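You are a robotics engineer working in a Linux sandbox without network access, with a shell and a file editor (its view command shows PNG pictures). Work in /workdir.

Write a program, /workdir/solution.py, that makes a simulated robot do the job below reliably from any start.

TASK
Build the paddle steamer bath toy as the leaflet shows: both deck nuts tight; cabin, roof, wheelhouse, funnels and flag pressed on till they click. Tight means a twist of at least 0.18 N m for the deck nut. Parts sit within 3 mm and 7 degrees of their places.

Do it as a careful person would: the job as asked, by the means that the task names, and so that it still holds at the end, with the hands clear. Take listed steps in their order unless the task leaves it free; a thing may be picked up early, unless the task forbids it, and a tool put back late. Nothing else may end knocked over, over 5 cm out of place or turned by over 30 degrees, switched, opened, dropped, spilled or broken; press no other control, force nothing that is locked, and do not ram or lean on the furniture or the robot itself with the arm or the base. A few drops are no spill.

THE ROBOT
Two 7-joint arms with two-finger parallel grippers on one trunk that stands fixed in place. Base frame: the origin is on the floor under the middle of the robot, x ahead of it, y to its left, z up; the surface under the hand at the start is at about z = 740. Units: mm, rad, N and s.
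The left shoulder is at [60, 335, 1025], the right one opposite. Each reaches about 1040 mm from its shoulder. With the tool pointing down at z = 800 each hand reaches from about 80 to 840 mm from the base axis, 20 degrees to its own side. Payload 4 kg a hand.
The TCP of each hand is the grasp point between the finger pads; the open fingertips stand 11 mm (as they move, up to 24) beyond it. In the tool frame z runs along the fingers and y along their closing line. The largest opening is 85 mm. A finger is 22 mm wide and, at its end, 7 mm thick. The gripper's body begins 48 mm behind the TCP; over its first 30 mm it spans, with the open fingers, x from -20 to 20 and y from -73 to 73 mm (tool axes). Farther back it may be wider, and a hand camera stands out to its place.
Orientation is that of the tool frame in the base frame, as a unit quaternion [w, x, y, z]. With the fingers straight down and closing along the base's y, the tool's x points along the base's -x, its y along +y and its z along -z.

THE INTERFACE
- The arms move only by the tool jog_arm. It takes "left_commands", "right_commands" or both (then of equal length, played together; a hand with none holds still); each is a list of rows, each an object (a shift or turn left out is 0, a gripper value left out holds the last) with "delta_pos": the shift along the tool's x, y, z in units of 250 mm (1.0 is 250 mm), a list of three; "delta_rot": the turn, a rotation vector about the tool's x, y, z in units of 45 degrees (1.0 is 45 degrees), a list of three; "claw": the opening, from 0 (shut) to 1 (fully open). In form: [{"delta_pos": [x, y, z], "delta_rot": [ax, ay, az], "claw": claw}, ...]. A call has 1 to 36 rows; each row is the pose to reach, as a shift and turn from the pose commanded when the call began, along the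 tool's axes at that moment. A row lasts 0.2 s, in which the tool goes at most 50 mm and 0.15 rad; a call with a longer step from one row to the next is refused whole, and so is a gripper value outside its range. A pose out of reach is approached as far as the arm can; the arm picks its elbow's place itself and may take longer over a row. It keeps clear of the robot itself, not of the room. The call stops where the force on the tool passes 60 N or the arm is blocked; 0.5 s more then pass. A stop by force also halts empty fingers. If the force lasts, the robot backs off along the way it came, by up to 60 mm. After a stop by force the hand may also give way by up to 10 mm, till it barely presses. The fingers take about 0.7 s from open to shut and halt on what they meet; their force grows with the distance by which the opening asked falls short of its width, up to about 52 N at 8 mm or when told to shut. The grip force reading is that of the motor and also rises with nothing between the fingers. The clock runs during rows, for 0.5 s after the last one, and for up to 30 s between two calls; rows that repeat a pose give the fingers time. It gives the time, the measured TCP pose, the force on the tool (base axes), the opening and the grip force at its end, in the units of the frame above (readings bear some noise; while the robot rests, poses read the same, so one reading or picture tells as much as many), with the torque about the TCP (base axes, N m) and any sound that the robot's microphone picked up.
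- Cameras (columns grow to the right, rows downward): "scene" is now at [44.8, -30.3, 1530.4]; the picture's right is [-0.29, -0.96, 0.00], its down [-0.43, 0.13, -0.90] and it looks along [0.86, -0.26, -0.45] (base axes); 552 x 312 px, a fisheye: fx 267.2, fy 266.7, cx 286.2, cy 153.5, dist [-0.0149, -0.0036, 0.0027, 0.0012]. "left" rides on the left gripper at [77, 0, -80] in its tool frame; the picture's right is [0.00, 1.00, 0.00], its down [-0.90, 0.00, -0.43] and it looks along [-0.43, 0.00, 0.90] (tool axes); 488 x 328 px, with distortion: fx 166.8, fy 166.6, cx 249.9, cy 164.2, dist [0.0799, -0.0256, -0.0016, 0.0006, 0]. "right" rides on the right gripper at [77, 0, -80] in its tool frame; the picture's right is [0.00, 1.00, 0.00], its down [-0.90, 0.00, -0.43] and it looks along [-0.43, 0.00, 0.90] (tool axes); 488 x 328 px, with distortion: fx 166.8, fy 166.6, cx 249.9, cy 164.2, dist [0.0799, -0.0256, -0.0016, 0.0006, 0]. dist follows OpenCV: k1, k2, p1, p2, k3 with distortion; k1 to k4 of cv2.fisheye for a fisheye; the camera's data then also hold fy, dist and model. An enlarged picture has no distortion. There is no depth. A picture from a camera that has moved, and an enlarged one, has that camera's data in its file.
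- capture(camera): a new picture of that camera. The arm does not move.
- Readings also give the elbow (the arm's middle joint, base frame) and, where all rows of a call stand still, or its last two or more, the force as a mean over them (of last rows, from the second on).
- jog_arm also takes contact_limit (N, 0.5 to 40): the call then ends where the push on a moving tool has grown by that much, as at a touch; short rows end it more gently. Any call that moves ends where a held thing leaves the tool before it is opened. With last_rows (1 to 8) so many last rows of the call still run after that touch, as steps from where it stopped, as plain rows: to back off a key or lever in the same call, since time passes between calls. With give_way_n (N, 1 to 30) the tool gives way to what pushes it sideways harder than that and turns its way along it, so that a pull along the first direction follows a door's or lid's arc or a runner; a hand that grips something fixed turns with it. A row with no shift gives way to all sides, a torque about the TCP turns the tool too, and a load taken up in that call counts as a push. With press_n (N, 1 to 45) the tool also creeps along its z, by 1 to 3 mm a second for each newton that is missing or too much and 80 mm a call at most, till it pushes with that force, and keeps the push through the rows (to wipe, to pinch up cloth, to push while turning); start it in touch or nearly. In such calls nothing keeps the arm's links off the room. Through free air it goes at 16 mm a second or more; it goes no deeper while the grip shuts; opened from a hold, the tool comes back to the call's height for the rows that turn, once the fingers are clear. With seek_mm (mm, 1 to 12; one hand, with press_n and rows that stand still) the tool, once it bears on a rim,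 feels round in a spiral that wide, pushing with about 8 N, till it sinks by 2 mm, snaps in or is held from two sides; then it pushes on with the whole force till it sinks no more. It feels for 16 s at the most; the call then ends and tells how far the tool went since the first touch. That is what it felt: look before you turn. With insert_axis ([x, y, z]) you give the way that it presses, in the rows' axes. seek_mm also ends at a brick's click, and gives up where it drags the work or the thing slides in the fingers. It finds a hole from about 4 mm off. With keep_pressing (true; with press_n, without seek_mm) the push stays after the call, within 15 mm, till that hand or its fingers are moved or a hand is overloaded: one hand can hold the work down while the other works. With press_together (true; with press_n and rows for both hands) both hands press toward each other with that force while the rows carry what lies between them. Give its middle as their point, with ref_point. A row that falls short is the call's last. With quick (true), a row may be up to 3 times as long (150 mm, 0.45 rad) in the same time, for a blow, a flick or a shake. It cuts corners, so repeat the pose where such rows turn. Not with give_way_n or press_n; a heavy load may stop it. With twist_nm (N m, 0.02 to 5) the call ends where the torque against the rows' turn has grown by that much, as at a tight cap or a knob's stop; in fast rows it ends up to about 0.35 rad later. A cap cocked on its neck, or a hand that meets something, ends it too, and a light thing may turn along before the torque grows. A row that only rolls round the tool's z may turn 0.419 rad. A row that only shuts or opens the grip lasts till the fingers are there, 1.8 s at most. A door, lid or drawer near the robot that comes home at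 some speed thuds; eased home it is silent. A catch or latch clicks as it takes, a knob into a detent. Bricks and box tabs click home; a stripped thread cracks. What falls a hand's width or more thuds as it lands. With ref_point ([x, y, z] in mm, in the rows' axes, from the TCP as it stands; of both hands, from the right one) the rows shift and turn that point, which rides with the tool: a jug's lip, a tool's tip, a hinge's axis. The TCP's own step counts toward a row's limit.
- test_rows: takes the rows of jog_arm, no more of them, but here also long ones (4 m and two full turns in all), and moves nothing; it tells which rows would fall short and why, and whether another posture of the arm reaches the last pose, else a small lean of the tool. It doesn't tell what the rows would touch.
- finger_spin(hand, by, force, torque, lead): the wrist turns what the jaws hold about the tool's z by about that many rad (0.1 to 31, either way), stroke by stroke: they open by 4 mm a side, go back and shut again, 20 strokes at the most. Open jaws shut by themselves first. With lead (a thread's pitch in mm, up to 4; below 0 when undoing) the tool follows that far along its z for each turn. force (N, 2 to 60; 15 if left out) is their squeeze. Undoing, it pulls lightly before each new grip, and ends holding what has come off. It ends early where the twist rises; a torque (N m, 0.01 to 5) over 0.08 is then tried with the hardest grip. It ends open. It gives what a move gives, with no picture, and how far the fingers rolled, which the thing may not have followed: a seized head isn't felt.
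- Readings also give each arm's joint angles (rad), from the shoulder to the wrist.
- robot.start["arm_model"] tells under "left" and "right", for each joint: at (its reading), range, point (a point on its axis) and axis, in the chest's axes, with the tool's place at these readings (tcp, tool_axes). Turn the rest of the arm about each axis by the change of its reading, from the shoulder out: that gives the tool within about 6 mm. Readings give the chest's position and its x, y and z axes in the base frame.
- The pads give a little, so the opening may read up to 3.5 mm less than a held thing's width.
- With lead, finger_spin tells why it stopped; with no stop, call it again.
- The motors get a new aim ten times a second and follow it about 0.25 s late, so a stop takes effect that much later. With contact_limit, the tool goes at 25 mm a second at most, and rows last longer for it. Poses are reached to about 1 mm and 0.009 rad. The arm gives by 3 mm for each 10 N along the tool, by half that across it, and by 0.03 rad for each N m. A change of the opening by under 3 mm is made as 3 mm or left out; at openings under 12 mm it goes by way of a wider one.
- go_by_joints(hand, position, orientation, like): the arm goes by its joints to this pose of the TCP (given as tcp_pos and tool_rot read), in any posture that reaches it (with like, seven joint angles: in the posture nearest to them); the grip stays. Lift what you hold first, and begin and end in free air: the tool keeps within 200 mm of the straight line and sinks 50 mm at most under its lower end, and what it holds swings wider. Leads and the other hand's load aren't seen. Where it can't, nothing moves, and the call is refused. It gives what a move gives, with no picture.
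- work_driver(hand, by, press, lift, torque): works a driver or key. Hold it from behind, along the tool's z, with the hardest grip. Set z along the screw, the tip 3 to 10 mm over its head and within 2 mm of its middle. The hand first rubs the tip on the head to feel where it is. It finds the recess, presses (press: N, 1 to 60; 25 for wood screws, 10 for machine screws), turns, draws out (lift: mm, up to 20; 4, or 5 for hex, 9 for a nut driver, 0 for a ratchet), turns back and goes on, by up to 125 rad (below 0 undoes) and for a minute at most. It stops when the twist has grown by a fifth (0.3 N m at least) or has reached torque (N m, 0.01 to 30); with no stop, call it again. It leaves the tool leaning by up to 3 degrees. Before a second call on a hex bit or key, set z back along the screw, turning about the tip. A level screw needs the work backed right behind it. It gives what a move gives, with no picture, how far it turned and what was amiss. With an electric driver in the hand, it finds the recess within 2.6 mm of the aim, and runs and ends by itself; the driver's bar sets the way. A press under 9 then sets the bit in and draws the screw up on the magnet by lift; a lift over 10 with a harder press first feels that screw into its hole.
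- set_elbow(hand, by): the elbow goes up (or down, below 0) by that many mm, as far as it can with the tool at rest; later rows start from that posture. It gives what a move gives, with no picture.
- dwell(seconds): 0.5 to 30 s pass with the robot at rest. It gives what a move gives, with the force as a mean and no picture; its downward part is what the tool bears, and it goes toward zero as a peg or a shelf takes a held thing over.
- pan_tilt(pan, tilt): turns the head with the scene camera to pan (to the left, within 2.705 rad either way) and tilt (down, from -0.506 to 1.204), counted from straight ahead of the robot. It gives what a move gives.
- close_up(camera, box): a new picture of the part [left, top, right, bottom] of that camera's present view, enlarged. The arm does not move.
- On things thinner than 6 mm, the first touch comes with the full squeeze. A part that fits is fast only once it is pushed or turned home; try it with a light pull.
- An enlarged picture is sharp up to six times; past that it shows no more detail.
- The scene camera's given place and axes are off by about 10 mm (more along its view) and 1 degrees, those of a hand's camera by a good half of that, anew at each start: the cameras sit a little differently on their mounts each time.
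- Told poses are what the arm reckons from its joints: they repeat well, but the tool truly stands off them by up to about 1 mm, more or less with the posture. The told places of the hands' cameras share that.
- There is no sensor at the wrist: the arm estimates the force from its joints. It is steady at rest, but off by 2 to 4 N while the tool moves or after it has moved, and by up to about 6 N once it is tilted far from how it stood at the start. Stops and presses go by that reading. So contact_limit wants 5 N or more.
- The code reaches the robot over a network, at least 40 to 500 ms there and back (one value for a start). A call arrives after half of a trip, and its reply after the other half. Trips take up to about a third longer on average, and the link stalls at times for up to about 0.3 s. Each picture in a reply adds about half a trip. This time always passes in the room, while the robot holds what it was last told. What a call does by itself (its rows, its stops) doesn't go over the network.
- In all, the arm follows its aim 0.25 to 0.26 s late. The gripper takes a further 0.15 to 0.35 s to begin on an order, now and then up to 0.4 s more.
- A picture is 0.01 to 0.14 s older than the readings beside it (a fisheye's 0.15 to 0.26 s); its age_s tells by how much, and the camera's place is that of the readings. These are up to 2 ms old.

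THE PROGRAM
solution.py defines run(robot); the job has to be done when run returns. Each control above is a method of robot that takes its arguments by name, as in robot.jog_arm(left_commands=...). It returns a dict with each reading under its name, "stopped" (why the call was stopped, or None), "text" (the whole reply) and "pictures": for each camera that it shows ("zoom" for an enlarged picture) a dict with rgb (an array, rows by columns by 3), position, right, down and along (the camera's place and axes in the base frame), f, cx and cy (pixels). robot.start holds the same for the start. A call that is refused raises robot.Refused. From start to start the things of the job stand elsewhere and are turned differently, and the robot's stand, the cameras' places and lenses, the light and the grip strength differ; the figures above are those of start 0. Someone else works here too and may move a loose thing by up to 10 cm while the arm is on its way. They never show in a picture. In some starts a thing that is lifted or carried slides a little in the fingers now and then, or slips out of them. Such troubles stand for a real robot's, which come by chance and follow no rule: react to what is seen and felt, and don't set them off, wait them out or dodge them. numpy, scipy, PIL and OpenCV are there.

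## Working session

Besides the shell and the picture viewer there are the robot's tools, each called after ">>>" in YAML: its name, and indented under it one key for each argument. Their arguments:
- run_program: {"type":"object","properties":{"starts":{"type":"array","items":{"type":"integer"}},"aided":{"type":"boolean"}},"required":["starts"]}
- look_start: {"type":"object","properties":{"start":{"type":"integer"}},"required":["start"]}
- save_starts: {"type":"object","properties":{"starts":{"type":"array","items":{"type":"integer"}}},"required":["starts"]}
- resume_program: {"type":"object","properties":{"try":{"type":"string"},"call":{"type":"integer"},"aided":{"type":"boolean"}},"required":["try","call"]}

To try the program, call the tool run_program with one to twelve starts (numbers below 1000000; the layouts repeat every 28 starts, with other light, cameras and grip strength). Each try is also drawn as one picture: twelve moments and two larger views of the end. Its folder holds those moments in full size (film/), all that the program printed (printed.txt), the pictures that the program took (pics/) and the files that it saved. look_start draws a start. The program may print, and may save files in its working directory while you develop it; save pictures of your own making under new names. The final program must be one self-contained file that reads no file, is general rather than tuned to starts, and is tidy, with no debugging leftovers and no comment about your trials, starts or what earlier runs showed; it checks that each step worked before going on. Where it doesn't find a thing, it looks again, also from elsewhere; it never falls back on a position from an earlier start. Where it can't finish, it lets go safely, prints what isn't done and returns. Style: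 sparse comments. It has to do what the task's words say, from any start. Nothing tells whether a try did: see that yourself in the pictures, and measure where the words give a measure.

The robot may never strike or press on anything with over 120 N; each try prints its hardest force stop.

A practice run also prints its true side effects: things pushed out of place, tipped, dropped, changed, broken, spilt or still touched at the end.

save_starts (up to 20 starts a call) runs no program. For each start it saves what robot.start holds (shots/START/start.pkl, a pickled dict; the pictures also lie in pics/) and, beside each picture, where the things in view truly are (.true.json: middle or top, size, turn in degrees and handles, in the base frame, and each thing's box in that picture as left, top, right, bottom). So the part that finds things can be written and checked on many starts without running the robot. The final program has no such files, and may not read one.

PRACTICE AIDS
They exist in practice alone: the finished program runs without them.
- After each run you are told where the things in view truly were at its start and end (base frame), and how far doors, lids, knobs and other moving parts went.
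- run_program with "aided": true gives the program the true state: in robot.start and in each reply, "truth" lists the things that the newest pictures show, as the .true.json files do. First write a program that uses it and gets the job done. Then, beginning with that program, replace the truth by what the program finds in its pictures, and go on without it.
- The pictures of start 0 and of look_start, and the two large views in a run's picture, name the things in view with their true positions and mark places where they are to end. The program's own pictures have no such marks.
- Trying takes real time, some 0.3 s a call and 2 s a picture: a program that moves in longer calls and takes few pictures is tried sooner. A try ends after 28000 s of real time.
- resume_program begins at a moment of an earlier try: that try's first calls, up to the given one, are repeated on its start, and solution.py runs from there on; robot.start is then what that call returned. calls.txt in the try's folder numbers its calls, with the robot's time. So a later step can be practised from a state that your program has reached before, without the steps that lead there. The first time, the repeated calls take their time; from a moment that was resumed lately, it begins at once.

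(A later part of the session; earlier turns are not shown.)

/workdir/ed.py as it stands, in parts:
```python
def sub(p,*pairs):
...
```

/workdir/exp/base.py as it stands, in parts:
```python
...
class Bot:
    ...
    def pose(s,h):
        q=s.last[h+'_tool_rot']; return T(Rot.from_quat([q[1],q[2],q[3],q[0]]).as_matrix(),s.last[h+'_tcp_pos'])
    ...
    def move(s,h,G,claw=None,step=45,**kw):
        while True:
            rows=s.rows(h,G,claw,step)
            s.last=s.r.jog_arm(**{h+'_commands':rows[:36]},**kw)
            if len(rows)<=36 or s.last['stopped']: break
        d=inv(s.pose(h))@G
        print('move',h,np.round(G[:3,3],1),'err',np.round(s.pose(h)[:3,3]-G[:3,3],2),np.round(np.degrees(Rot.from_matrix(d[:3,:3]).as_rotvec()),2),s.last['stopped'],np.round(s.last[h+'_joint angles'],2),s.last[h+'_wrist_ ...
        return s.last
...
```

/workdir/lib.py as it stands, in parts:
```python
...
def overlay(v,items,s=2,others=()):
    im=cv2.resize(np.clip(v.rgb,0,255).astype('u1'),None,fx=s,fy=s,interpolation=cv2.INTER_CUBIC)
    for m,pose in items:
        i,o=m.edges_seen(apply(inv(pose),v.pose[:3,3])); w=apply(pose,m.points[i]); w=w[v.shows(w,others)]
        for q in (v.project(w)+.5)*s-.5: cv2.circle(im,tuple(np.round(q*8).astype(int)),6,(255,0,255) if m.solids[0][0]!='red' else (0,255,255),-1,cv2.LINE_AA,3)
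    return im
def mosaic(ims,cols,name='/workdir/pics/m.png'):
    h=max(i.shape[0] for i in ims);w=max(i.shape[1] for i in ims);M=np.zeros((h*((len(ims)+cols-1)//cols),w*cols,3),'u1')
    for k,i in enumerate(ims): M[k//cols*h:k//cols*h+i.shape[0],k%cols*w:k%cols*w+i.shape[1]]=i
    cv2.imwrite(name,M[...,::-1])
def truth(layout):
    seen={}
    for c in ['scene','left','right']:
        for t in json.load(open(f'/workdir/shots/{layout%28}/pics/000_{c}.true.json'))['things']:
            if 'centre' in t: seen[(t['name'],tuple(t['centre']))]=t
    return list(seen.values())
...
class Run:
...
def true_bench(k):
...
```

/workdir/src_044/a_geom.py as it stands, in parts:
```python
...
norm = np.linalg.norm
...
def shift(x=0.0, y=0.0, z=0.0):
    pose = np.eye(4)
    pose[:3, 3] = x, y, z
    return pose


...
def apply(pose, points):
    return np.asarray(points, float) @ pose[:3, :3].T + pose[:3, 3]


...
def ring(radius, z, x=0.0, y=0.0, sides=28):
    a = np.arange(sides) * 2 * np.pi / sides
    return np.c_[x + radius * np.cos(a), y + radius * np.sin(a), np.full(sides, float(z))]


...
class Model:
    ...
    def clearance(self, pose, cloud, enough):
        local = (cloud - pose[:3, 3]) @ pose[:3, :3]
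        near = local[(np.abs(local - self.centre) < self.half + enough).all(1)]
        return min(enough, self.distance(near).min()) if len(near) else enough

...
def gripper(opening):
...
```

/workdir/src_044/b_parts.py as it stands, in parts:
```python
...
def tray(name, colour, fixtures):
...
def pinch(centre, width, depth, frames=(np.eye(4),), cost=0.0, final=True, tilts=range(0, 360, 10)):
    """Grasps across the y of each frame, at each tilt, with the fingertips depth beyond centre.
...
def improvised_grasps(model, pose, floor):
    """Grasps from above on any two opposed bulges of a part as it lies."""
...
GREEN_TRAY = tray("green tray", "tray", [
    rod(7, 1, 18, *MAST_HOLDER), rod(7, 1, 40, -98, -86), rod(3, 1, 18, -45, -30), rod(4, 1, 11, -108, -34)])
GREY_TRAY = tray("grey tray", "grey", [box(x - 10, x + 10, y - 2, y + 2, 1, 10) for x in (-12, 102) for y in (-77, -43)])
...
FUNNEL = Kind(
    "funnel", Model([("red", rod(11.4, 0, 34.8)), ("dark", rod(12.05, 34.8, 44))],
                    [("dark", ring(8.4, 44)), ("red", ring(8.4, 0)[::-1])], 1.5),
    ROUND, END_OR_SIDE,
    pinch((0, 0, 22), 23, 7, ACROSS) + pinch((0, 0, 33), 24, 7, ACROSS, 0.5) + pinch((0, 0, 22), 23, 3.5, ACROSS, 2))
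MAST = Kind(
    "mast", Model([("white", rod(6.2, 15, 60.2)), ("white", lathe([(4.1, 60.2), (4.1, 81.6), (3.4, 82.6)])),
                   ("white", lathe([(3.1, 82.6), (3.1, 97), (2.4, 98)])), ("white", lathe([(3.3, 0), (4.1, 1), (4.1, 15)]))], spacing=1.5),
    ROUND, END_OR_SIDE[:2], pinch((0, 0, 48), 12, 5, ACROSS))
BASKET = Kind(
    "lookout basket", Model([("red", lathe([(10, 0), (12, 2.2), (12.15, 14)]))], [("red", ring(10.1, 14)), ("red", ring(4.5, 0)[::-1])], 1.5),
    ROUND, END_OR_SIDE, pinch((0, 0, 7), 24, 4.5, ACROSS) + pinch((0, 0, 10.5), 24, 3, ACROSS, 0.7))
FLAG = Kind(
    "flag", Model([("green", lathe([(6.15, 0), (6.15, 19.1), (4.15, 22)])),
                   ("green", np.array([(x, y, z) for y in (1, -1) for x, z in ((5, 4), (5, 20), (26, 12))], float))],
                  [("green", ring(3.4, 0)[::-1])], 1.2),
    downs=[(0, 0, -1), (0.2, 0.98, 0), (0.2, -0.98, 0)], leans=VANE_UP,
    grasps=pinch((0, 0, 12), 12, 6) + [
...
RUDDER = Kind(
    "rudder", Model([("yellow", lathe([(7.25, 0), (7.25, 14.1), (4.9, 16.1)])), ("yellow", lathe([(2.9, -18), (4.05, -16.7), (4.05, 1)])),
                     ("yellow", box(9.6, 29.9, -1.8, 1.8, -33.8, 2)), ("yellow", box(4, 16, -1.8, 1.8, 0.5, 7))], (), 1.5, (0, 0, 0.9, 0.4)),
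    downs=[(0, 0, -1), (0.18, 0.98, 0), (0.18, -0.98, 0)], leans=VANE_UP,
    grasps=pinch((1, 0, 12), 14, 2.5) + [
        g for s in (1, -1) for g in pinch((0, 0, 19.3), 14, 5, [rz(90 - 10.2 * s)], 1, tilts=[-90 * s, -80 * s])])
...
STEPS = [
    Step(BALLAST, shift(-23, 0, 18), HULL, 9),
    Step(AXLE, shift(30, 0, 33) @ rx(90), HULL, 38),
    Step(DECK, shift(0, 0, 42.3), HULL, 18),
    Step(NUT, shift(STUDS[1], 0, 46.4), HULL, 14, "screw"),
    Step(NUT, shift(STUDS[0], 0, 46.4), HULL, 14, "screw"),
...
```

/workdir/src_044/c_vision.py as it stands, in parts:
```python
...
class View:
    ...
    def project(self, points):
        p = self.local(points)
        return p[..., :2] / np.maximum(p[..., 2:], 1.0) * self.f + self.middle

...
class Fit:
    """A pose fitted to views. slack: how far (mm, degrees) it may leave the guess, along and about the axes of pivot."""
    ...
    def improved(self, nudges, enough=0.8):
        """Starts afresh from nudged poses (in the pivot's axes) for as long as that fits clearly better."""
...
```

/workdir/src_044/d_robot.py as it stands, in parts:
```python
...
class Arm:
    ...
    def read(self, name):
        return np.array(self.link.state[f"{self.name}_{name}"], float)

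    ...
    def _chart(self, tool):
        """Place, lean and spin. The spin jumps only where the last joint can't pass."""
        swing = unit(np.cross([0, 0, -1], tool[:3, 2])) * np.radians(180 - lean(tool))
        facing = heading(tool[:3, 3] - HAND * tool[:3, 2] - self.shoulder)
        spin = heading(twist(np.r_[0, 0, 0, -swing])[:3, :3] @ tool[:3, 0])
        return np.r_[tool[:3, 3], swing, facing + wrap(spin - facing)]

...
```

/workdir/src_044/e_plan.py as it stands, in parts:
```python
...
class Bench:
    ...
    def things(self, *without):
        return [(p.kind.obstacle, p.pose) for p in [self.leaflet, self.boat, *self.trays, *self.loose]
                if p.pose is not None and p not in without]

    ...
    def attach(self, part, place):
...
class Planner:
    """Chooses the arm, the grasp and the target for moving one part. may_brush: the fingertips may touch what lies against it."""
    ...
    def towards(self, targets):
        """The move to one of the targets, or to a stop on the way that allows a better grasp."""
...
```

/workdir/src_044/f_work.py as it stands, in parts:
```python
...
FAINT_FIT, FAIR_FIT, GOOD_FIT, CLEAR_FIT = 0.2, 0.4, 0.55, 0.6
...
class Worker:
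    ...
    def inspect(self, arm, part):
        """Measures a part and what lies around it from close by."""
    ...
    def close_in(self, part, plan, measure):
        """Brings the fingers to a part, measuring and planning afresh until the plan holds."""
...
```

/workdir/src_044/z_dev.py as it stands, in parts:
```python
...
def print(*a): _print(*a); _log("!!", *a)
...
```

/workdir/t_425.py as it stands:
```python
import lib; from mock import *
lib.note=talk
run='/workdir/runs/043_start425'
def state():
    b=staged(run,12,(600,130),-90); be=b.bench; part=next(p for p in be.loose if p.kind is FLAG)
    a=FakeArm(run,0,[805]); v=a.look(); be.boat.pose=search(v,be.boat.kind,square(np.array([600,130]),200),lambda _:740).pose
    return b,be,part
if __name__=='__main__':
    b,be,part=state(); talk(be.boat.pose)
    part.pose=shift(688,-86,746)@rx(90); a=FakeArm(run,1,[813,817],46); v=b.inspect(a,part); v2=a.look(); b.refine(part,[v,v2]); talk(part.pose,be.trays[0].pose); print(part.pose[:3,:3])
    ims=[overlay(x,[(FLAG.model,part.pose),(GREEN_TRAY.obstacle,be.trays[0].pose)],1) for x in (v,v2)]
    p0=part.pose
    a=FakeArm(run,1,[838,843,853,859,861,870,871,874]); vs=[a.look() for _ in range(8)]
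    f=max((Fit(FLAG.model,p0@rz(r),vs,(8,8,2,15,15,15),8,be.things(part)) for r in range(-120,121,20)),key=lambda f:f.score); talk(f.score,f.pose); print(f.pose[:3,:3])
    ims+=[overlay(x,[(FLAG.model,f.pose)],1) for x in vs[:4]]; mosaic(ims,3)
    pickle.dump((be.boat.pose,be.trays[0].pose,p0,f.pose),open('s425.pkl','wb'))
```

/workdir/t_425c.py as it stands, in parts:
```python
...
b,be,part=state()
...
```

View /workdir/pics/m.png

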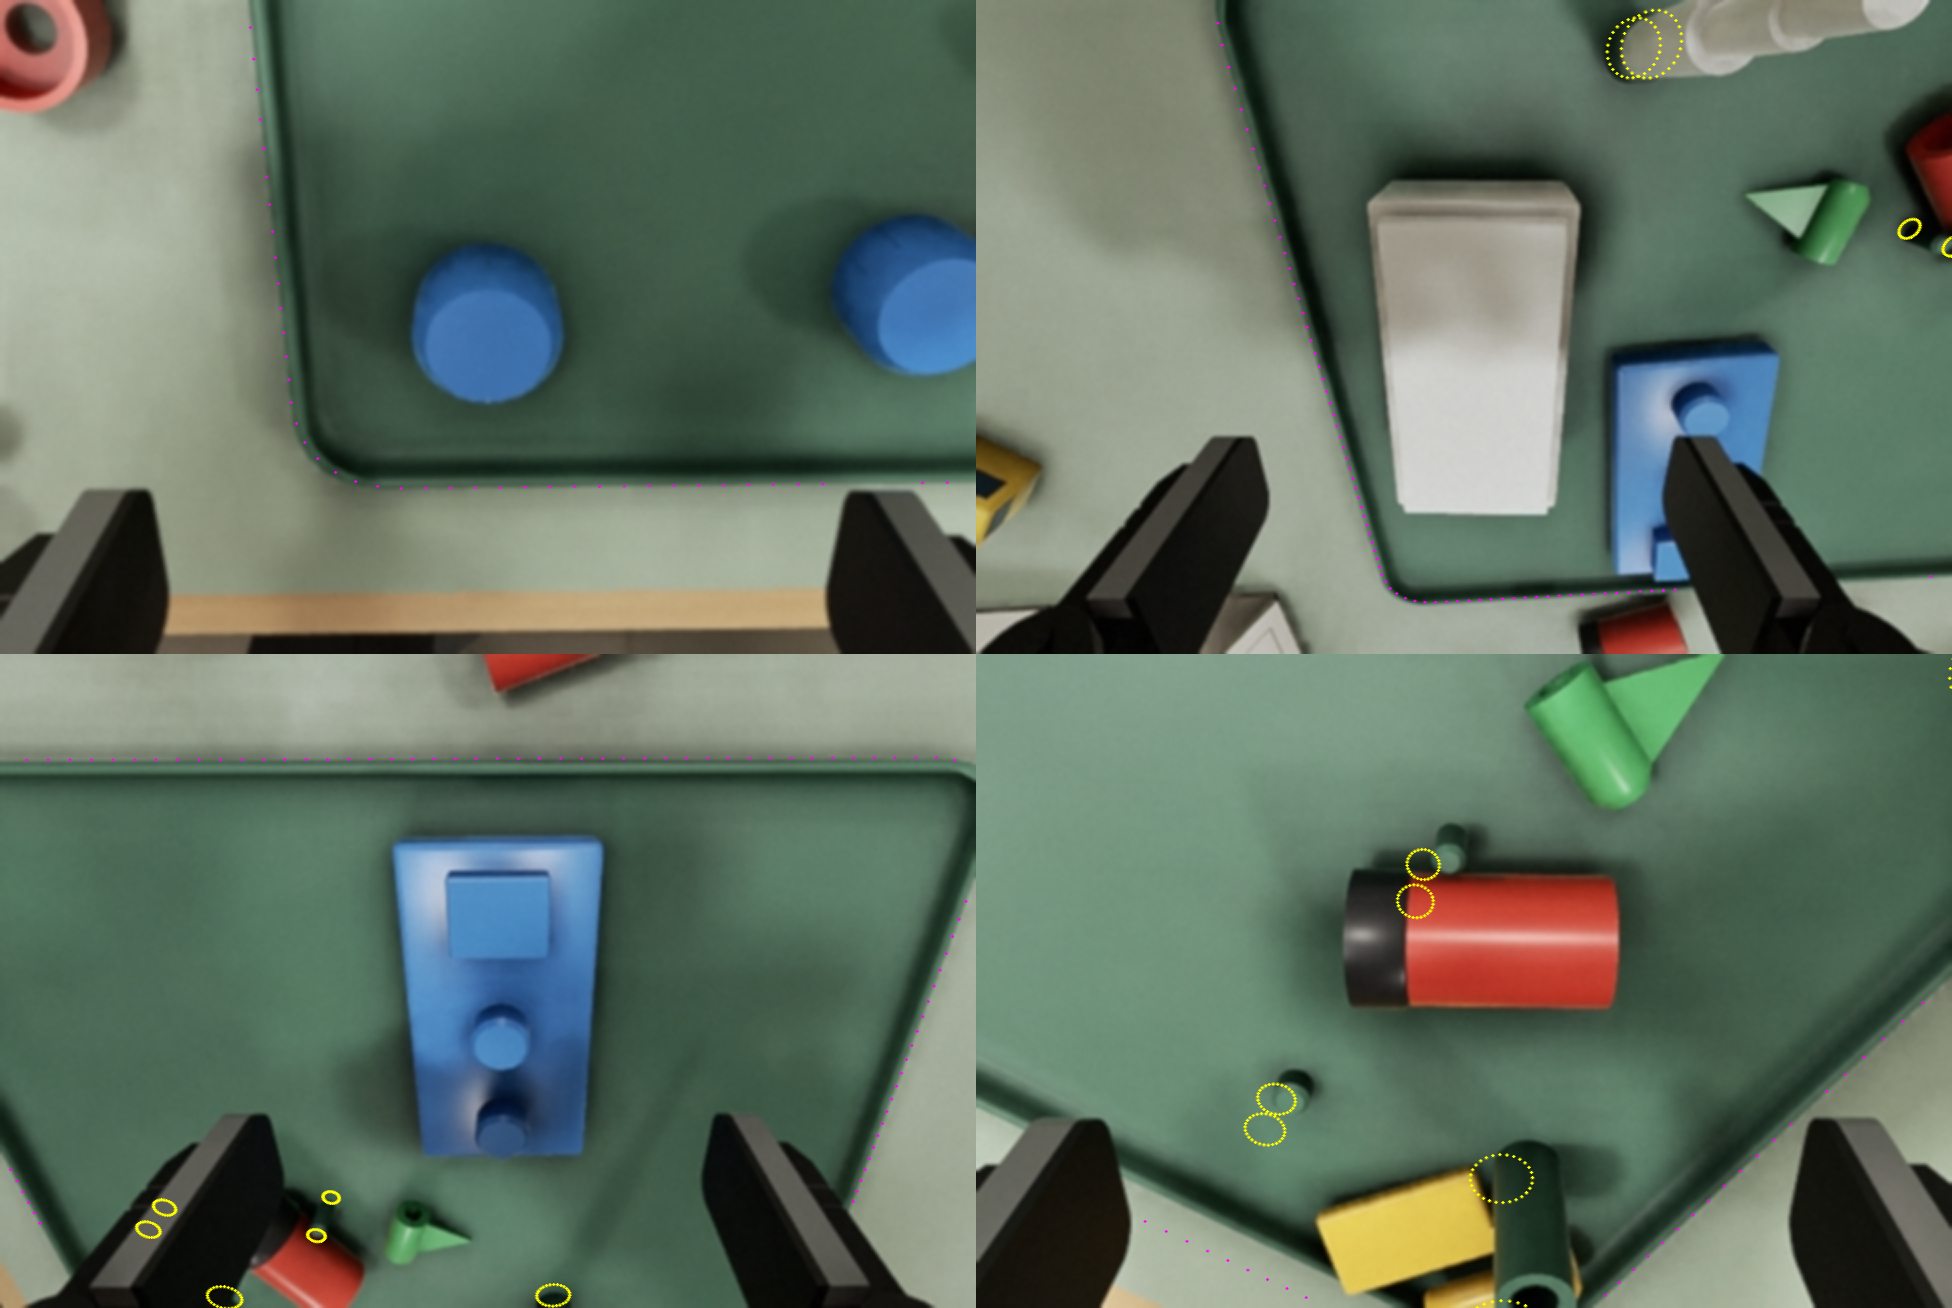

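```bash
cd /workdir && cat > t_tray.py <<'EOF'
from lib import *
N=[shift(*o) for o in ring(8,0,sides=6)]
for run in sys.argv[1:]:
    R=Run(run); k=int(run.split('start')[1])%28
    T={('grey' if 'grey' in t['name'] else 'tray'):np.array(t['centre'][:2]) for t in truth(k) if 'tray' in t['name']}
    out=[];n=0;t0=time.time()
    for i,f in enumerate(R.fits):
        if f['by']!='refit_others': continue
        istray=len(f['model']['solids'])==1 and np.ptp(f['model']['corners'][:,0])>250
        n+=1
        if f['score']>=(0.85 if istray else 0.5): continue
        f=R.fit(i)
        fit=Fit(f['model'],f['guess'],f['views'],f['slack'],f['reach'],f['others'])
        imp=fit.improved(N,0.85 if istray else 0.5)
        c=f['model'].solids[0][0]
        if imp is not fit and imp.score>0.5 and (imp.share>0.4 or istray):
            e=lambda p: norm(p[:2,3]-T[c]) if istray and c in T else -1
            out.append('#%d %s%s %.2f>%.2f sh%.2f d%.1f'%(i,c,'T' if istray else '',fit.score,imp.score,imp.share,norm((imp.pose-f['guess'])[:2,3]))+(' err %.1f/%.1f>%.1f'%(e(f['guess']),e(fit.pose),e(imp.pose)) if istray else ''))
    print(run,n,'%.0fs'%(time.time()-t0),' | '.join(out),flush=True)
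EOF
(python3 t_tray.py $(ls -d runs/044_*) > o1.txt &  python3 t_tray.py $(ls -d runs/038_*) > o2.txt; wait); cat o1.txt o2.txt
```

```text
runs/044_start1013 80 2s #48 greyT 0.66>0.73 sh0.70 d7.0 err 5.9/2.2>1.2 | #128 greyT 0.56>0.70 sh0.80 d6.4 err 0.4/1.5>6.7 | #131 greyT 0.55>0.65 sh0.87 d0.7 err 1.5/4.3>2.2 | #171 greyT 0.60>0.73 sh0.82 d5.9 err 1.6/3.2>7.0 | #233 trayT 0.64>0.85 sh0.11 d7.0 err -1.0/-1.0>-1.0 | #295 trayT 0.67>0.80 sh0.43 d1.5 err -1.0/-1.0>-1.0 | #323 trayT 0.34>1.00 sh0.14 d8.4 err -1.0/-1.0>-1.0 | #359 yellow 0.47>1.00 sh0.59 d7.0 | #401 trayT 0.78>0.88 sh0.20 d8.4 err -1.0/-1.0>-1.0 | #403 red 0.13>0.94 sh0.99 d8.6 | #463 trayT 0.84>0.89 sh0.21 d6.0 err -1.0/-1.0>-1.0
runs/044_start401 36 1s #92 greyT 0.71>0.90 sh0.71 d3.4 err -1.0/-1.0>-1.0 | #123 greyT 0.80>0.86 sh0.60 d3.7 err -1.0/-1.0>-1.0 | #219 trayT 0.77>0.94 sh0.17 d2.7 err 1.3/1.3>2.2 | #226 greyT 0.57>0.69 sh0.13 d11.5 err -1.0/-1.0>-1.0 | #231 greyT 0.81>0.84 sh0.13 d6.5 err -1.0/-1.0>-1.0 | #299 trayT 0.80>1.00 sh0.23 d6.4 err 1.4/6.9>7.7 | #325 trayT 0.75>0.97 sh0.20 d7.9 err 6.9/7.9>13.6 | #364 green 0.48>0.53 sh0.44 d6.3 | #398 trayT 0.56>0.83 sh0.38 d3.4 err 7.4/6.0>4.8
runs/044_start418 45 1s #101 greyT 0.81>0.93 sh0.60 d6.1 err -1.0/-1.0>-1.0 | #203 trayT 0.85>0.98 sh0.23 d2.1 err 2.1/1.6>2.1 | #218 trayT 0.64>1.00 sh0.19 d6.8 err 1.3/0.9>5.5 | #294 trayT 0.75>0.85 sh0.15 d2.1 err 0.4/5.2>2.5
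runs/044_start422 39 1s #73 greyT 0.78>0.82 sh0.80 d0.7 err 1.3/0.5>0.9 | #164 trayT 0.77>0.82 sh0.21 d2.2 err -1.0/-1.0>-1.0 | #216 trayT 0.55>0.79 sh0.08 d4.8 err -1.0/-1.0>-1.0 | #222 trayT 0.81>1.00 sh0.14 d5.5 err -1.0/-1.0>-1.0 | #268 trayT 0.76>0.88 sh0.35 d7.8 err -1.0/-1.0>-1.0 | #356 trayT 0.83>0.87 sh0.25 d11.8 err -1.0/-1.0>-1.0 | #416 trayT 0.70>0.90 sh0.18 d0.7 err -1.0/-1.0>-1.0
runs/044_start423 32 2s #52 greyT 0.81>0.88 sh0.30 d1.5 err -1.0/-1.0>-1.0 | #102 greyT 0.37>0.55 sh0.58 d6.7 err -1.0/-1.0>-1.0 | #184 trayT 0.72>0.87 sh0.34 d3.6 err 0.5/1.8>3.2 | #280 trayT 0.66>1.00 sh0.14 d9.0 err 0.8/1.4>8.6 | #281 green 0.23>0.67 sh0.91 d9.0 | #285 trayT 0.74>0.85 sh0.24 d8.4 err 1.4/2.2>8.3
runs/044_start424 44 1s #51 greyT 0.78>0.83 sh0.23 d7.0 err 6.4/7.0>12.9 | #76 greyT 0.65>0.79 sh0.83 d3.5 err 7.0/3.9>3.6 | #194 trayT 0.76>0.94 sh0.38 d4.0 err -1.0/-1.0>-1.0 | #199 red 0.49>0.66 sh0.44 d2.6 | #206 trayT 0.82>0.92 sh0.15 d1.4 err -1.0/-1.0>-1.0 | #234 trayT 0.82>0.90 sh0.33 d4.2 err -1.0/-1.0>-1.0
runs/044_start425 60 1s #60 greyT 0.81>0.86 sh0.31 d1.4 err 2.8/1.4>1.7 | #226 trayT 0.83>0.93 sh0.35 d3.5 err -1.0/-1.0>-1.0 | #234 trayT 0.69>0.95 sh0.20 d1.8 err -1.0/-1.0>-1.0 | #384 white 0.38>0.52 sh0.82 d9.7 | #418 trayT 0.78>0.89 sh0.17 d2.1 err -1.0/-1.0>-1.0 | #603 trayT 0.82>0.93 sh0.16 d9.1 err -1.0/-1.0>-1.0
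runs/044_start427 163 3s #60 trayT 0.39>0.79 sh0.13 d4.7 err -1.0/-1.0>-1.0 | #66 trayT 0.82>0.90 sh0.50 d2.3 err -1.0/-1.0>-1.0 | #77 trayT 0.78>0.92 sh0.48 d0.4 err -1.0/-1.0>-1.0 | #104 blue 0.49>0.55 sh0.61 d0.6 | #192 greyT 0.68>0.76 sh0.52 d4.2 err 2.5/2.6>2.7 | #195 greyT 0.65>0.80 sh0.45 d8.5 err 2.6/1.8>6.0 | #199 greyT 0.42>0.57 sh0.50 d6.7 err 1.8/1.0>5.7 | #207 greyT 0.33>0.69 sh0.26 d5.6 err 1.8/4.5>6.2 | #249 greyT 0.41>0.52 sh0.53 d11.6 err 7.6/6.3>11.2 | #361 trayT 0.74>0.95 sh0.37 d0.8 err -1.0/-1.0>-1.0 | #410 trayT 0.71>0.86 sh0.36 d7.8 err -1.0/-1.0>-1.0 | #530 trayT 0.67>0.76 sh0.21 d0.5 err -1.0/-1.0>-1.0 | #537 trayT 0.60>0.89 sh0.23 d1.8 err -1.0/-1.0>-1.0
runs/038_start330 0 0s 
runs/038_start366 0 0s 
runs/038_start372 0 0s 
runs/038_start374 0 0s 
runs/038_start377 0 0s 
runs/038_start378 0 0s 
runs/038_start380 0 0s 
runs/038_start382 0 0s 
```

```bash
cd /workdir && cat > t_tray2.py <<'EOF'
from lib import *
ims=[]
for run,i in (('044_start401',299),('044_start401',325),('044_start418',218),('044_start424',51),('044_start1013',128),('044_start422',356)):
    R=Run(run); f=R.fit(i); v=f['views'][0]
    K=GREEN_TRAY if f['model'].solids[0][0]=='tray' else GREY_TRAY
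    im=overlay(v,[(K.model,f['pose'])],1.5)
    for c,p in K.obstacle.solids[-4:]:
        w=apply(f['pose'],p)
        for q in (v.project(w)+.5)*1.5-.5: cv2.circle(im,tuple(np.round(q*8).astype(int)),8,(255,255,0),-1,cv2.LINE_AA,3)
    ims.append(im)
mosaic(ims,2)
EOF
python3 t_tray2.py
```

```text
(no output)
```

View /workdir/pics/m.png

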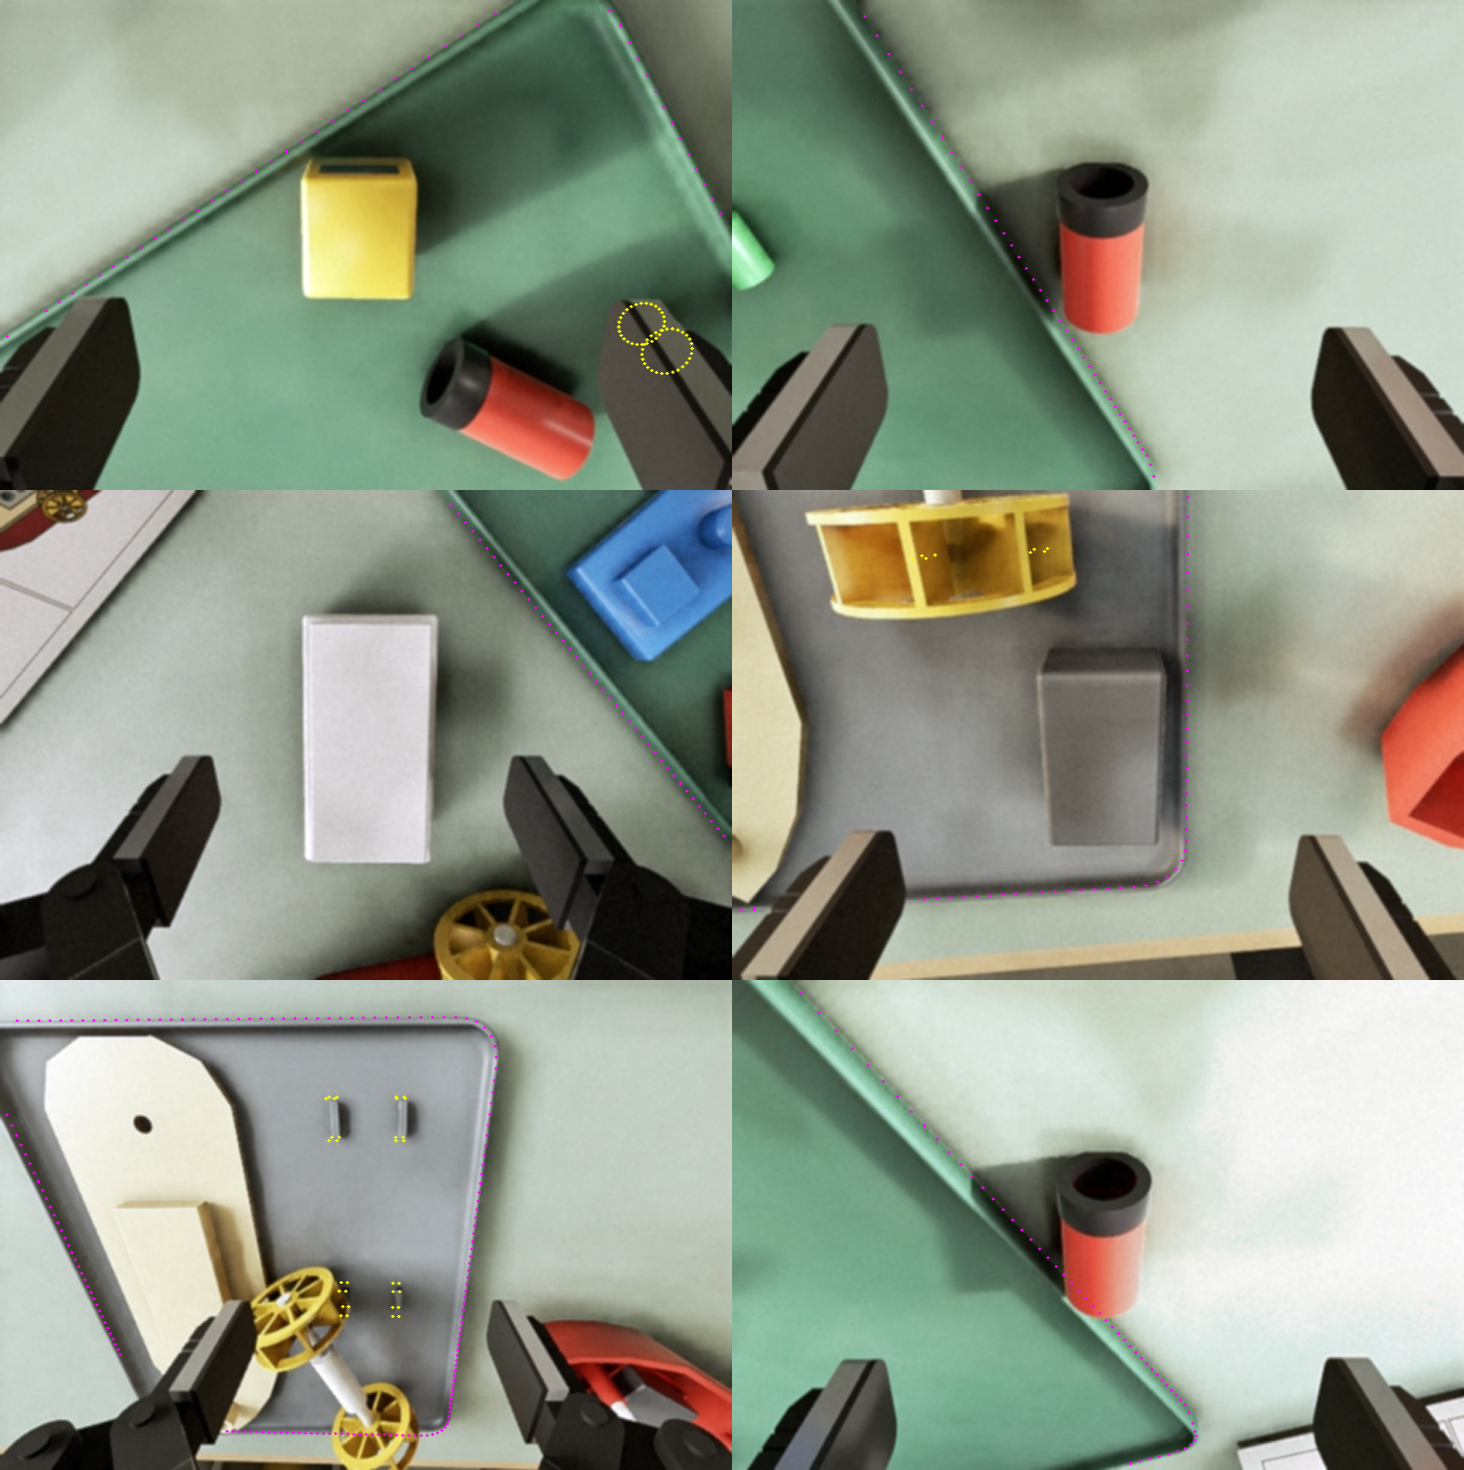

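```bash
cd /workdir && cat ed.py build.py && python3 - <<'EOF'
from ed import sub
sub('f', """                fit = Fit(other.kind.model, other.pose, [view], (3, 3, 0.3, 0.1, 0.1, 2), 5, bench.things(other))
""", """                fit = Fit(other.kind.model, other.pose, [view], (3, 3, 0.3, 0.1, 0.1, 2), 5, bench.things(other))
                slid = fit.improved([shift(*offset) for offset in ring(8, 0, sides=6)], 0.75)
                fit = slid if slid.score > 0.8 else fit
""",
"""        if abs(arm.opening - move.grasp.width) > 4 or arm.opening < 2:
""", """        # A wider grip has caught something else as well, such as a pin of the tray.
        if not max(2, move.grasp.width - 4) < arm.opening < move.grasp.width + 2:
""")
sub('b', "pinch((15, 0, 10), 44, 4.5) + pinch((-15, 0, 10), 44, 4.5, cost=1)", "pinch((15, 0, 10), 45, 4.5) + pinch((-15, 0, 10), 45, 4.5, cost=1)")
EOF
grep -n "width" src/*.py | grep -v DEV | head -40
```

```text
def sub(p,*pairs):
    import glob
    p=glob.glob('/workdir/src/'+p+'_*.py')[0] if len(p)==1 else p
    s=open(p).read()
    for a,b in zip(pairs[::2],pairs[1::2]):
        if isinstance(a,tuple):
            i=s.index(a[0]); j=s.index(a[1],i+1) if a[1] else len(s); s=s[:i]+b+s[j:]
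        else:
            assert a in s,(p,a)
            s=s.replace(a,b)
    open(p,'w').write(s)
import glob,sys,re
dev=len(sys.argv)<2 or sys.argv[1]!='final'
s=''.join(open(f).read() for f in sorted(glob.glob('/workdir/src/[a-y]_*.py')))
if dev:
    for f in sys.argv[1:]: s+='\n'+open(f).read()
    s+=open('/workdir/src/z_dev.py').read()
else: s=re.sub(r'.*# DEV\n','',s)
open('/workdir/solution.py','w').write(s); compile(s,'solution.py','exec'); print(len(s.split('\n')),'lines')
src/b_parts.py:54:def pinch(centre, width, depth, frames=(np.eye(4),), cost=0.0, final=True, tilts=range(0, 360, 10)):
src/b_parts.py:59:    back = shift(0, 0, depth - tip(width))
src/b_parts.py:60:    return [Grasp(shift(*centre) @ frame @ ry(tilt) @ rx(180) @ rz(flip) @ back, width, cost, final)
src/b_parts.py:80:                width = round(high - low)
src/b_parts.py:81:                tool = inv(pose) @ frame @ shift(aside, (low + high) / 2, height + tip(width)) @ rx(180)
src/b_parts.py:83:                grasps += [Grasp(tool @ flip, width, cost, False) for flip in HALF_TURN]
src/b_parts.py:136:Grasp = collections.namedtuple("Grasp", "tool width cost final")
src/e_plan.py:129:        self.tools, self.widths, self.costs, self.finals = map(np.array, zip(*self.grasps))
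src/e_plan.py:132:    def effort(self, arm, tools, widths, floor):
src/e_plan.py:136:        for width in set(widths):
src/e_plan.py:137:            corners = gripper(width + 6).corners
src/e_plan.py:138:            heights = tools[widths == width, 2, :3] @ corners.T - np.where(corners[:, 2] < -30, 6, 0.1)
src/e_plan.py:139:            fine[widths == width] = heights.min(1) + (tools[:, 2, 3] - floor)[widths == width] > 0
src/e_plan.py:148:    def room(self, tool, width):
src/e_plan.py:150:        key = (width, *tool.round(3).ravel())
src/e_plan.py:152:            shut = gripper(width + 1).clearance(tool, self.cloud, 5)
src/e_plan.py:153:            free, opening = 0, width
src/e_plan.py:156:                    wider = min(width + 2 * gap, WIDE_OPEN)
src/e_plan.py:162:        return gripper(self.widths[index] + 4).clearance(self.tools[index], self.kind.model.cloud, 1) > 0.6
src/e_plan.py:171:            cost = self.effort(arm, picks, self.widths, floors[-1]) + np.where(self.finals | (not final), self.costs, np.inf)
src/e_plan.py:175:                      if np.isfinite(cost[g]) and self.encloses(g) and np.isfinite(self.room(picks[g], self.widths[g])[0]))
src/e_plan.py:178:            total = cost[g] + extras[t] + self.effort(arm, poses[t] @ self.kind.turns[k] @ self.tools[g], self.widths[g], floors[t])
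src/e_plan.py:190:            tight, opening = self.room(source @ grasp.tool, grasp.width)
src/e_plan.py:192:                cramped, release = self.room(target @ grasp.tool, grasp.width)
src/f_work.py:352:        arm.grip(move.opening if move.grasp.width else 0)
src/f_work.py:354:        on_floor = apply(goal, gripper(move.grasp.width).corners)[:, 2].min() < self.bench.floor(part.centre) + 2.8
src/f_work.py:369:        if not max(2, move.grasp.width - 4) < arm.opening < move.grasp.width + 2:
src/g_build.py:32:        if abs(arm.grip(0) - move.grasp.width) < 4:
```

```bash
cd /workdir && cat > t_423d.py <<'EOF'
from lib import *
R=Run('044_start423'); f=R.fit(293)
w=true_bench(3); b=w.bench
oth=f['others']
b.leaflet.pose=oth[0][1]; b.boat.pose=b.berth=oth[1][1]
for step in STEPS[:8]: b.attach(next(p for p in b.loose if p.kind is step.kind),step.place)
for p in b.loose: p.pose=None
def put(kind,pose): 
    p=next(p for p in b.loose if p.kind is kind and p.pose is None); p.pose=pose; return p
fun=put(FUNNEL,f['pose']); put(FUNNEL,oth[4][1]); put(RUDDER,oth[5][1]); put(MAST,oth[6][1]); put(BASKET,oth[7][1]); put(FLAG,shift(8)@oth[8][1])
for dx in (0,8.4):
    b.trays[0].pose=shift(dx)@oth[2][1]
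    seat=b.boat.pose@STEPS[8].place
    for brush in (False,True):
        m=Planner(b,w.arms,fun,may_brush=brush).towards([(seat,0)])
        print(dx,brush,m and (m.final,round(m.cost,1),m.grasp.width,m.opening,m.arm._chart(fun.pose@m.grasp.tool)))
EOF
python3 t_423d.py; (timeout 500 python3 t_mc.py 3 31 5 7 > mc_a.txt & timeout 500 python3 t_mc.py 0 2 4 6 > mc_b.txt; wait); cat mc_a.txt mc_b.txt
```

```text
0 False (False, np.float64(10.8), 44, np.int64(58), array([ 637.8 , -251.06,  766.31,    0.  ,    0.  ,    0.  ,   33.66]))
0 True (True, np.float64(3.3), 24, np.int64(38), array([ 628.74, -240.33,  772.68,   -0.1 ,   -0.18,   -0.  ,  123.18]))
8.4 False (False, np.float64(10.8), 44, np.int64(58), array([ 637.8 , -251.06,  766.31,    0.  ,    0.  ,    0.  ,   33.66]))
8.4 True (True, np.float64(3.3), 24, np.int64(38), array([ 628.74, -240.33,  772.68,   -0.1 ,   -0.18,   -0.  ,  123.18]))
3 3 [-5. -3.] 21s hull 5.3 [628. 134.]
31 3 [ 5. -5.] 26s hull 5.5 [606. 143.]
5 5 [4. 4.] 15s hull 5.9 [618. 160.]
7 7 [2. 5.] 14s hull 5.9 [619.  36.]
0 0 [ 2. -3.] 14s hull 4.1 [610.  29.]
2 2 [-3. -2.] 13s hull 5.0 [615.  20.]
4 4 [5. 0.] 16s hull 4.2 [640. -10.]
6 6 [ 0. -2.] 11s hull 5.3 [613.  76.]
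```

```bash
cd /workdir && python3 build.py final && cp -r src src_045 && cp solution.py final_045.py && grep -n "DEV\|note(\|_log\|_keep\|_fallen(\|open(\|pickle" solution.py; python3 -m pyflakes solution.py 2>&1 | head; grep -n "#" solution.py | cut -c1-170
```

```text
2015 lines
1298:def fit_fallen(bench, part, views, region, floors):
1470:        fit = fit_fallen(self.bench, part, views, square(place, radius), place[2] + np.arange(-43, 55, 11))
python3.13: No module named pyflakes
21:# ---------------------------------------------------------------- poses
92:# ---------------------------------------------------------------- models
229:# ---------------------------------------------------------------- the kit (x runs from bow to stern)
446:# entry: how far above its place a part first meets its host. askew: how else it may be set on, to be righted afterwards.
466:# ---------------------------------------------------------------- measuring in pictures
627:        # The seventh unknown is how far glare has swollen the outline.
799:    # Belief tells where the thing is. The pose there that explains most edges tells how it rests.
815:# ---------------------------------------------------------------- the robot
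1054:# ---------------------------------------------------------------- what lies where, and how to move it
1064:        # Once the part is on the boat: where it belongs, whether it has clicked or is tight, and how often it was worked on.
1084:        # Bulky parts are sought first, since a slim one may seem to fit inside them.
1113:        # Parts with play say nothing about where the boat is.
1276:# ---------------------------------------------------------------- looking and carrying
1286:        # A round socket may have rolled between the pads.
1430:        # Glare and shade can take a pale paint out of its range.
1622:        # Setting off can upset the force reading enough to pass for a touch.
1633:        # A wider grip has caught something else as well, such as a pin of the tray.
1732:# ---------------------------------------------------------------- building
1781:            # The mast has play in its socket, and a held part may hide most of it.
1791:        # From straight above, the deck would hide the hull.
1853:            # The deck comes first, as it decides how much of the hull shows.
1863:            # Its place may have been measured amiss.
1870:        # A part that seems to sit lower than its place may be nearer to the camera than it looks.
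1940:            # Opened wider or held lower, the fingers would sweep against the mast's socket.
```

```bash
cd /workdir && python3 - <<'EOF'
from ed import sub
sub('f', "fit = slid if slid.score > 0.8 else fit", "fit = slid if slid.score > max(CLEAR_FIT, fit.score + 0.15) else fit",
"""        move, view = self.close_in(part, lambda: choose(planner()) or choose(planner(may_brush=True)), measure)
""", """        move, view = self.close_in(part, plan, measure)
""",
"""        planner = functools.partial(Planner, self.bench, self.arms, part)
        measure = self.sight_boat if part is self.bench.boat else lambda arm: self.inspect(arm, part)
""", """
        def plan():
            return next(filter(None, (choose(Planner(self.bench, self.arms, part, brush=mm)) for mm in (0, 1.5, 3, 10))), None)

        measure = self.sight_boat if part is self.bench.boat else lambda arm: self.inspect(arm, part)
""")
sub('e', ('    """Chooses the arm, the grasp', '        self.grasps = [*self'), '''    """Chooses the arm, the grasp and the target for moving one part. brush: by how many mm the fingers may graze what lies against it."""

    def __init__(self, bench, arms, part, most_slant=93, keep_off=(), more_grasps=(), brush=0):
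        self.bench, self.arms, self.part, self.kind, self.most_slant, self.brush = bench, arms, part, part.kind, most_slant, brush
        cloud = np.vstack([bench.cloud(part), *keep_off])
        near = norm(cloud - part.centre, axis=1) < 40
        self.clouds = (cloud[~near], 0), (cloud[near], brush)
''',
"""    def room(self, tool, width):
""", """    def clearance(self, tool, opening, enough):
        return min(gripper(opening).clearance(tool, cloud, enough) + allowance for cloud, allowance in self.clouds)

    def room(self, tool, width):
""",
"shut = gripper(width + 1).clearance(tool, self.cloud, 5)", "shut = self.clearance(tool, width + 1, 5)",
"(gripper(wider).clearance(tool, self.cloud, min(gap, 5)), wider)", "(self.clearance(tool, wider, min(gap, 5)), wider)",
"more_grasps=improvised_grasps(self.kind.model, part.pose, floor))", "more_grasps=improvised_grasps(self.kind.model, part.pose, floor), brush=self.brush)")
EOF
grep -n "self.cloud\b\|may_brush" src/e_plan.py src/f_work.py src/g_build.py t_*.py | grep -v "bench.cloud\|self.cloud(" 
cat > t_423d.py <<'EOF'
from lib import *
R=Run('044_start423'); f=R.fit(293)
w=true_bench(3); b=w.bench
oth=f['others']
b.leaflet.pose=oth[0][1]; b.boat.pose=b.berth=oth[1][1]
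for step in STEPS[:8]: b.attach(next(p for p in b.loose if p.kind is step.kind),step.place)
for p in b.loose: p.pose=None
def put(kind,pose): 
    p=next(p for p in b.loose if p.kind is kind and p.pose is None); p.pose=pose; return p
fun=put(FUNNEL,f['pose']); put(FUNNEL,oth[4][1]); put(RUDDER,oth[5][1]); put(MAST,oth[6][1]); put(BASKET,oth[7][1]); fl=put(FLAG,oth[8][1])
for dx,df in ((0,0),(8.4,0),(8.4,8.4)):
    b.trays[0].pose=shift(dx)@oth[2][1]; fl.pose=shift(df)@oth[8][1]
    seat=b.boat.pose@STEPS[8].place
    for brush in (0,1.5,3,10):
        t0=time.time()
        m=Planner(b,w.arms,fun,brush=brush).towards([(seat,0)])
        print(dx,df,brush,m and (m.final,round(float(m.cost),1),m.grasp.width,float(m.opening),m.arm._chart(fun.pose@m.grasp.tool)),'%.1fs'%(time.time()-t0))
EOF
python3 t_423d.py; cat t_425c.py
```

```text
t_423d.py:15:        m=Planner(b,w.arms,fun,may_brush=brush).towards([(seat,0)])
t_425c.py:8:        if not m: m=Planner(be,b.arms,part,may_brush=True).towards(targets); br=1
0 0 0 (False, 10.8, 44, 58.0, array([ 637.8 , -251.06,  766.31,    0.  ,    0.  ,    0.  ,   33.66])) 6.2s
0 0 1.5 (True, 3.3, 24, 38.0, array([ 628.74, -240.33,  772.68,   -0.1 ,   -0.18,   -0.  ,  123.18])) 0.4s
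0 0 3 (True, 3.3, 24, 38.0, array([ 628.74, -240.33,  772.68,   -0.1 ,   -0.18,   -0.  ,  123.18])) 0.3s
0 0 10 (True, 3.3, 24, 38.0, array([ 628.74, -240.33,  772.68,   -0.1 ,   -0.18,   -0.  ,  123.18])) 0.3s
8.4 0 0 (False, 10.8, 44, 58.0, array([ 637.8 , -251.06,  766.31,    0.  ,    0.  ,    0.  ,   33.66])) 5.8s
8.4 0 1.5 (False, 10.8, 44, 58.0, array([ 637.8 , -251.06,  766.31,    0.  ,    0.  ,    0.  ,   33.66])) 5.8s
8.4 0 3 (False, 10.8, 44, 58.0, array([ 637.8 , -251.06,  766.31,    0.  ,    0.  ,    0.  ,   33.66])) 5.5s
8.4 0 10 (True, 3.3, 24, 38.0, array([ 628.74, -240.33,  772.68,   -0.1 ,   -0.18,   -0.  ,  123.18])) 0.3s
8.4 8.4 0 (False, 10.8, 44, 58.0, array([ 637.8 , -251.06,  766.31,    0.  ,    0.  ,    0.  ,   33.66])) 5.6s
8.4 8.4 1.5 (False, 10.8, 44, 58.0, array([ 637.8 , -251.06,  766.31,    0.  ,    0.  ,    0.  ,   33.66])) 5.7s
8.4 8.4 3 (False, 10.8, 44, 58.0, array([ 637.8 , -251.06,  766.31,    0.  ,    0.  ,    0.  ,   33.66])) 5.5s
8.4 8.4 10 (True, 3.3, 24, 38.0, array([ 628.74, -240.33,  772.68,   -0.1 ,   -0.18,   -0.  ,  123.18])) 0.3s
from t_425 import *
b,be,part=state()
for ns in ([813,817],[843,843],[870,871]):
    part.pose=shift(688,-86,746)@rx(90); a=FakeArm(run,1,ns+ns,46); v=b.inspect(a,part); b.refine(part,[v,a.look()]); part.failed_grasps=[]
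    st=STEPS[12]; seat=be.boat.pose@st.place; targets=[(seat,0)]+[(seat@k,2+turn_between(k,np.eye(4))/180) for k in st.askew]
    for i in range(3):
        t0=time.time(); m=Planner(be,b.arms,part).towards(targets); br=0
        if not m: m=Planner(be,b.arms,part,may_brush=True).towards(targets); br=1
        if not m: print('no plan'); break
        g=m.grasp.tool; talk('plan brush',br,m.arm.name,m.final,m.cost,'w',m.grasp.width,m.opening,'y in part',g[:3,1],'z',g[:3,2],'tips',apply(g,[0,0,tip(m.grasp.width)]),'tip z',apply(part.pose@g,[0,0,tip(m.grasp.width)])[2],m.target,time.time()-t0)
        part.failed_grasps.append(part.pose@g)
```

```bash
cd /workdir && python3 - <<'EOF'
s=open('t_425c.py').read()
s=s.replace("        if not m: m=Planner(be,b.arms,part,may_brush=True).towards(targets); br=1\n","        for mm in (1.5,3,10):\n            if not m: m=Planner(be,b.arms,part,brush=mm).towards(targets); br=mm\n")
open('t_425c.py','w').write(s)
EOF
(timeout 500 python3 t_425c.py > o1.txt 2>&1 & timeout 500 python3 t_mc.py 3 5 9 13 17 > mc_b.txt; wait); cut -c1-250 o1.txt | tail -12; cat mc_b.txt; python3 t_tray.py runs/044_start423
```

```text
  spot flag 0.78 0.94 <696.9 -86.9 745.8 h -31 89 163>
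  refine flag 0.13 <678.4 -82.0 740.0 h -11 0 44> 0.77 <696.9 -87.1 745.5 h -29 89 163>
  refine flag 0.20 <679.9 -83.7 740.0 h -5 0 -55> 0.76 <696.9 -87.4 745.1 h -26 89 163>
  plan brush 0 right False 14.47 w 23 32.00 y in part [ 0.02  0.17 -0.98] z [-1.   -0.   -0.02] tips [-4.99 11.85 12.46] tip z 740.30 <621.0 -159.6 752.1 h -71 89 118> 2.16
  plan brush 0 right False 14.47 w 23 32.00 y in part [-0.02 -0.17  0.98] z [-1.   -0.   -0.02] tips [-4.99 11.85 12.46] tip z 740.30 <626.3 -153.2 752.1 h -26 89 163> 2.20
  plan brush 0 right False 14.75 w 23 37 y in part [ 0.01  0.34 -0.94] z [-1.   -0.   -0.02] tips [-5.02 11.43 14.33] tip z 740.30 <621.0 -159.6 752.1 h -71 89 118> 2.23
  spot flag 0.77 0.82 <697.0 -86.7 746.5 h -156 92 160>
  refine flag 0.21 <678.0 -79.7 740.0 h -18 0 -156> 0.77 <697.1 -86.6 746.2 h -157 93 160>
  refine flag 0.26 <675.9 -79.3 740.0 h -17 0 -88> 0.82 <697.2 -86.7 745.4 h -166 93 161>
  plan brush 0 right False 38.19 w 24 33.00 y in part [-0.06  0.34 -0.94] z [-1.   -0.03  0.05] tips [-1.99  7.43 13.47] tip z 743.00 <621.3 -160.2 753.1 h 149 93 116> 1.78
  plan brush 0 right False 38.19 w 24 33.00 y in part [ 0.06 -0.34  0.94] z [-1.   -0.03  0.05] tips [-1.99  7.43 13.47] tip z 743.00 <626.9 -153.5 753.1 h -166 93 161> 1.76
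  plan brush 0 right False 38.79 w 23 32.00 y in part [-0.06  0.17 -0.98] z [-1.   -0.03  0.05] tips [ 0.33 11.66 12.67] tip z 745.50 <621.3 -160.2 753.1 h 149 93 116> 1.73
3 3 [-5. -3.] 23s hull 5.3 [628. 134.]
5 5 [4. 4.] 16s hull 5.9 [618. 160.]
9 9 [ 4. -3.] 13s hull 2.8 [605. -39.]
13 13 [4. 4.] 17s hull 3.9 [622. -56.]
17 17 [ 4. -4.] 16s hull 5.3 [574. -56.]
runs/044_start423 32 2s #52 greyT 0.81>0.88 sh0.30 d1.5 err -1.0/-1.0>-1.0 | #102 greyT 0.37>0.55 sh0.58 d6.7 err -1.0/-1.0>-1.0 | #184 trayT 0.72>0.87 sh0.34 d3.6 err 0.5/1.8>3.2 | #280 trayT 0.66>1.00 sh0.14 d9.0 err 0.8/1.4>8.6 | #281 green 0.23>0.67 sh0.91 d9.0 | #285 trayT 0.74>0.85 sh0.24 d8.4 err 1.4/2.2>8.3
```

```bash
cd /workdir && python3 build.py final && rm -rf src_045 && cp -r src src_045 && cp solution.py final_045.py && cat > names.py <<'EOF'
import builtins,symtable,importlib.util
spec=importlib.util.spec_from_file_location('s','/workdir/solution.py'); m=importlib.util.module_from_spec(spec); spec.loader.exec_module(m)
used=set()
def walk(t):
    for s in t.get_symbols():
        if s.is_global() and s.is_referenced():
            used.add(s.get_name())
            if not hasattr(m,s.get_name()) and not hasattr(builtins,s.get_name()): print('UNDEFINED',s.get_name(),t.get_name())
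    for c in t.get_children(): walk(c)
src=open('/workdir/solution.py').read()
walk(symtable.symtable(src,'s','exec'))
print('unused:',[n for n in vars(m) if not n.startswith('__') and n not in used and src.count(n)<2], 'longest line',max(map(len,src.split('\n'))))
EOF
python3 names.py
```

```text
2021 lines
UNDEFINED a top
UNDEFINED x top
UNDEFINED y top
UNDEFINED s top
UNDEFINED g top
UNDEFINED turn top
UNDEFINED z top
UNDEFINED d top
UNDEFINED w top
UNDEFINED b top
UNDEFINED tilt top
UNDEFINED flip top
UNDEFINED p top
unused: [] longest line 146
```

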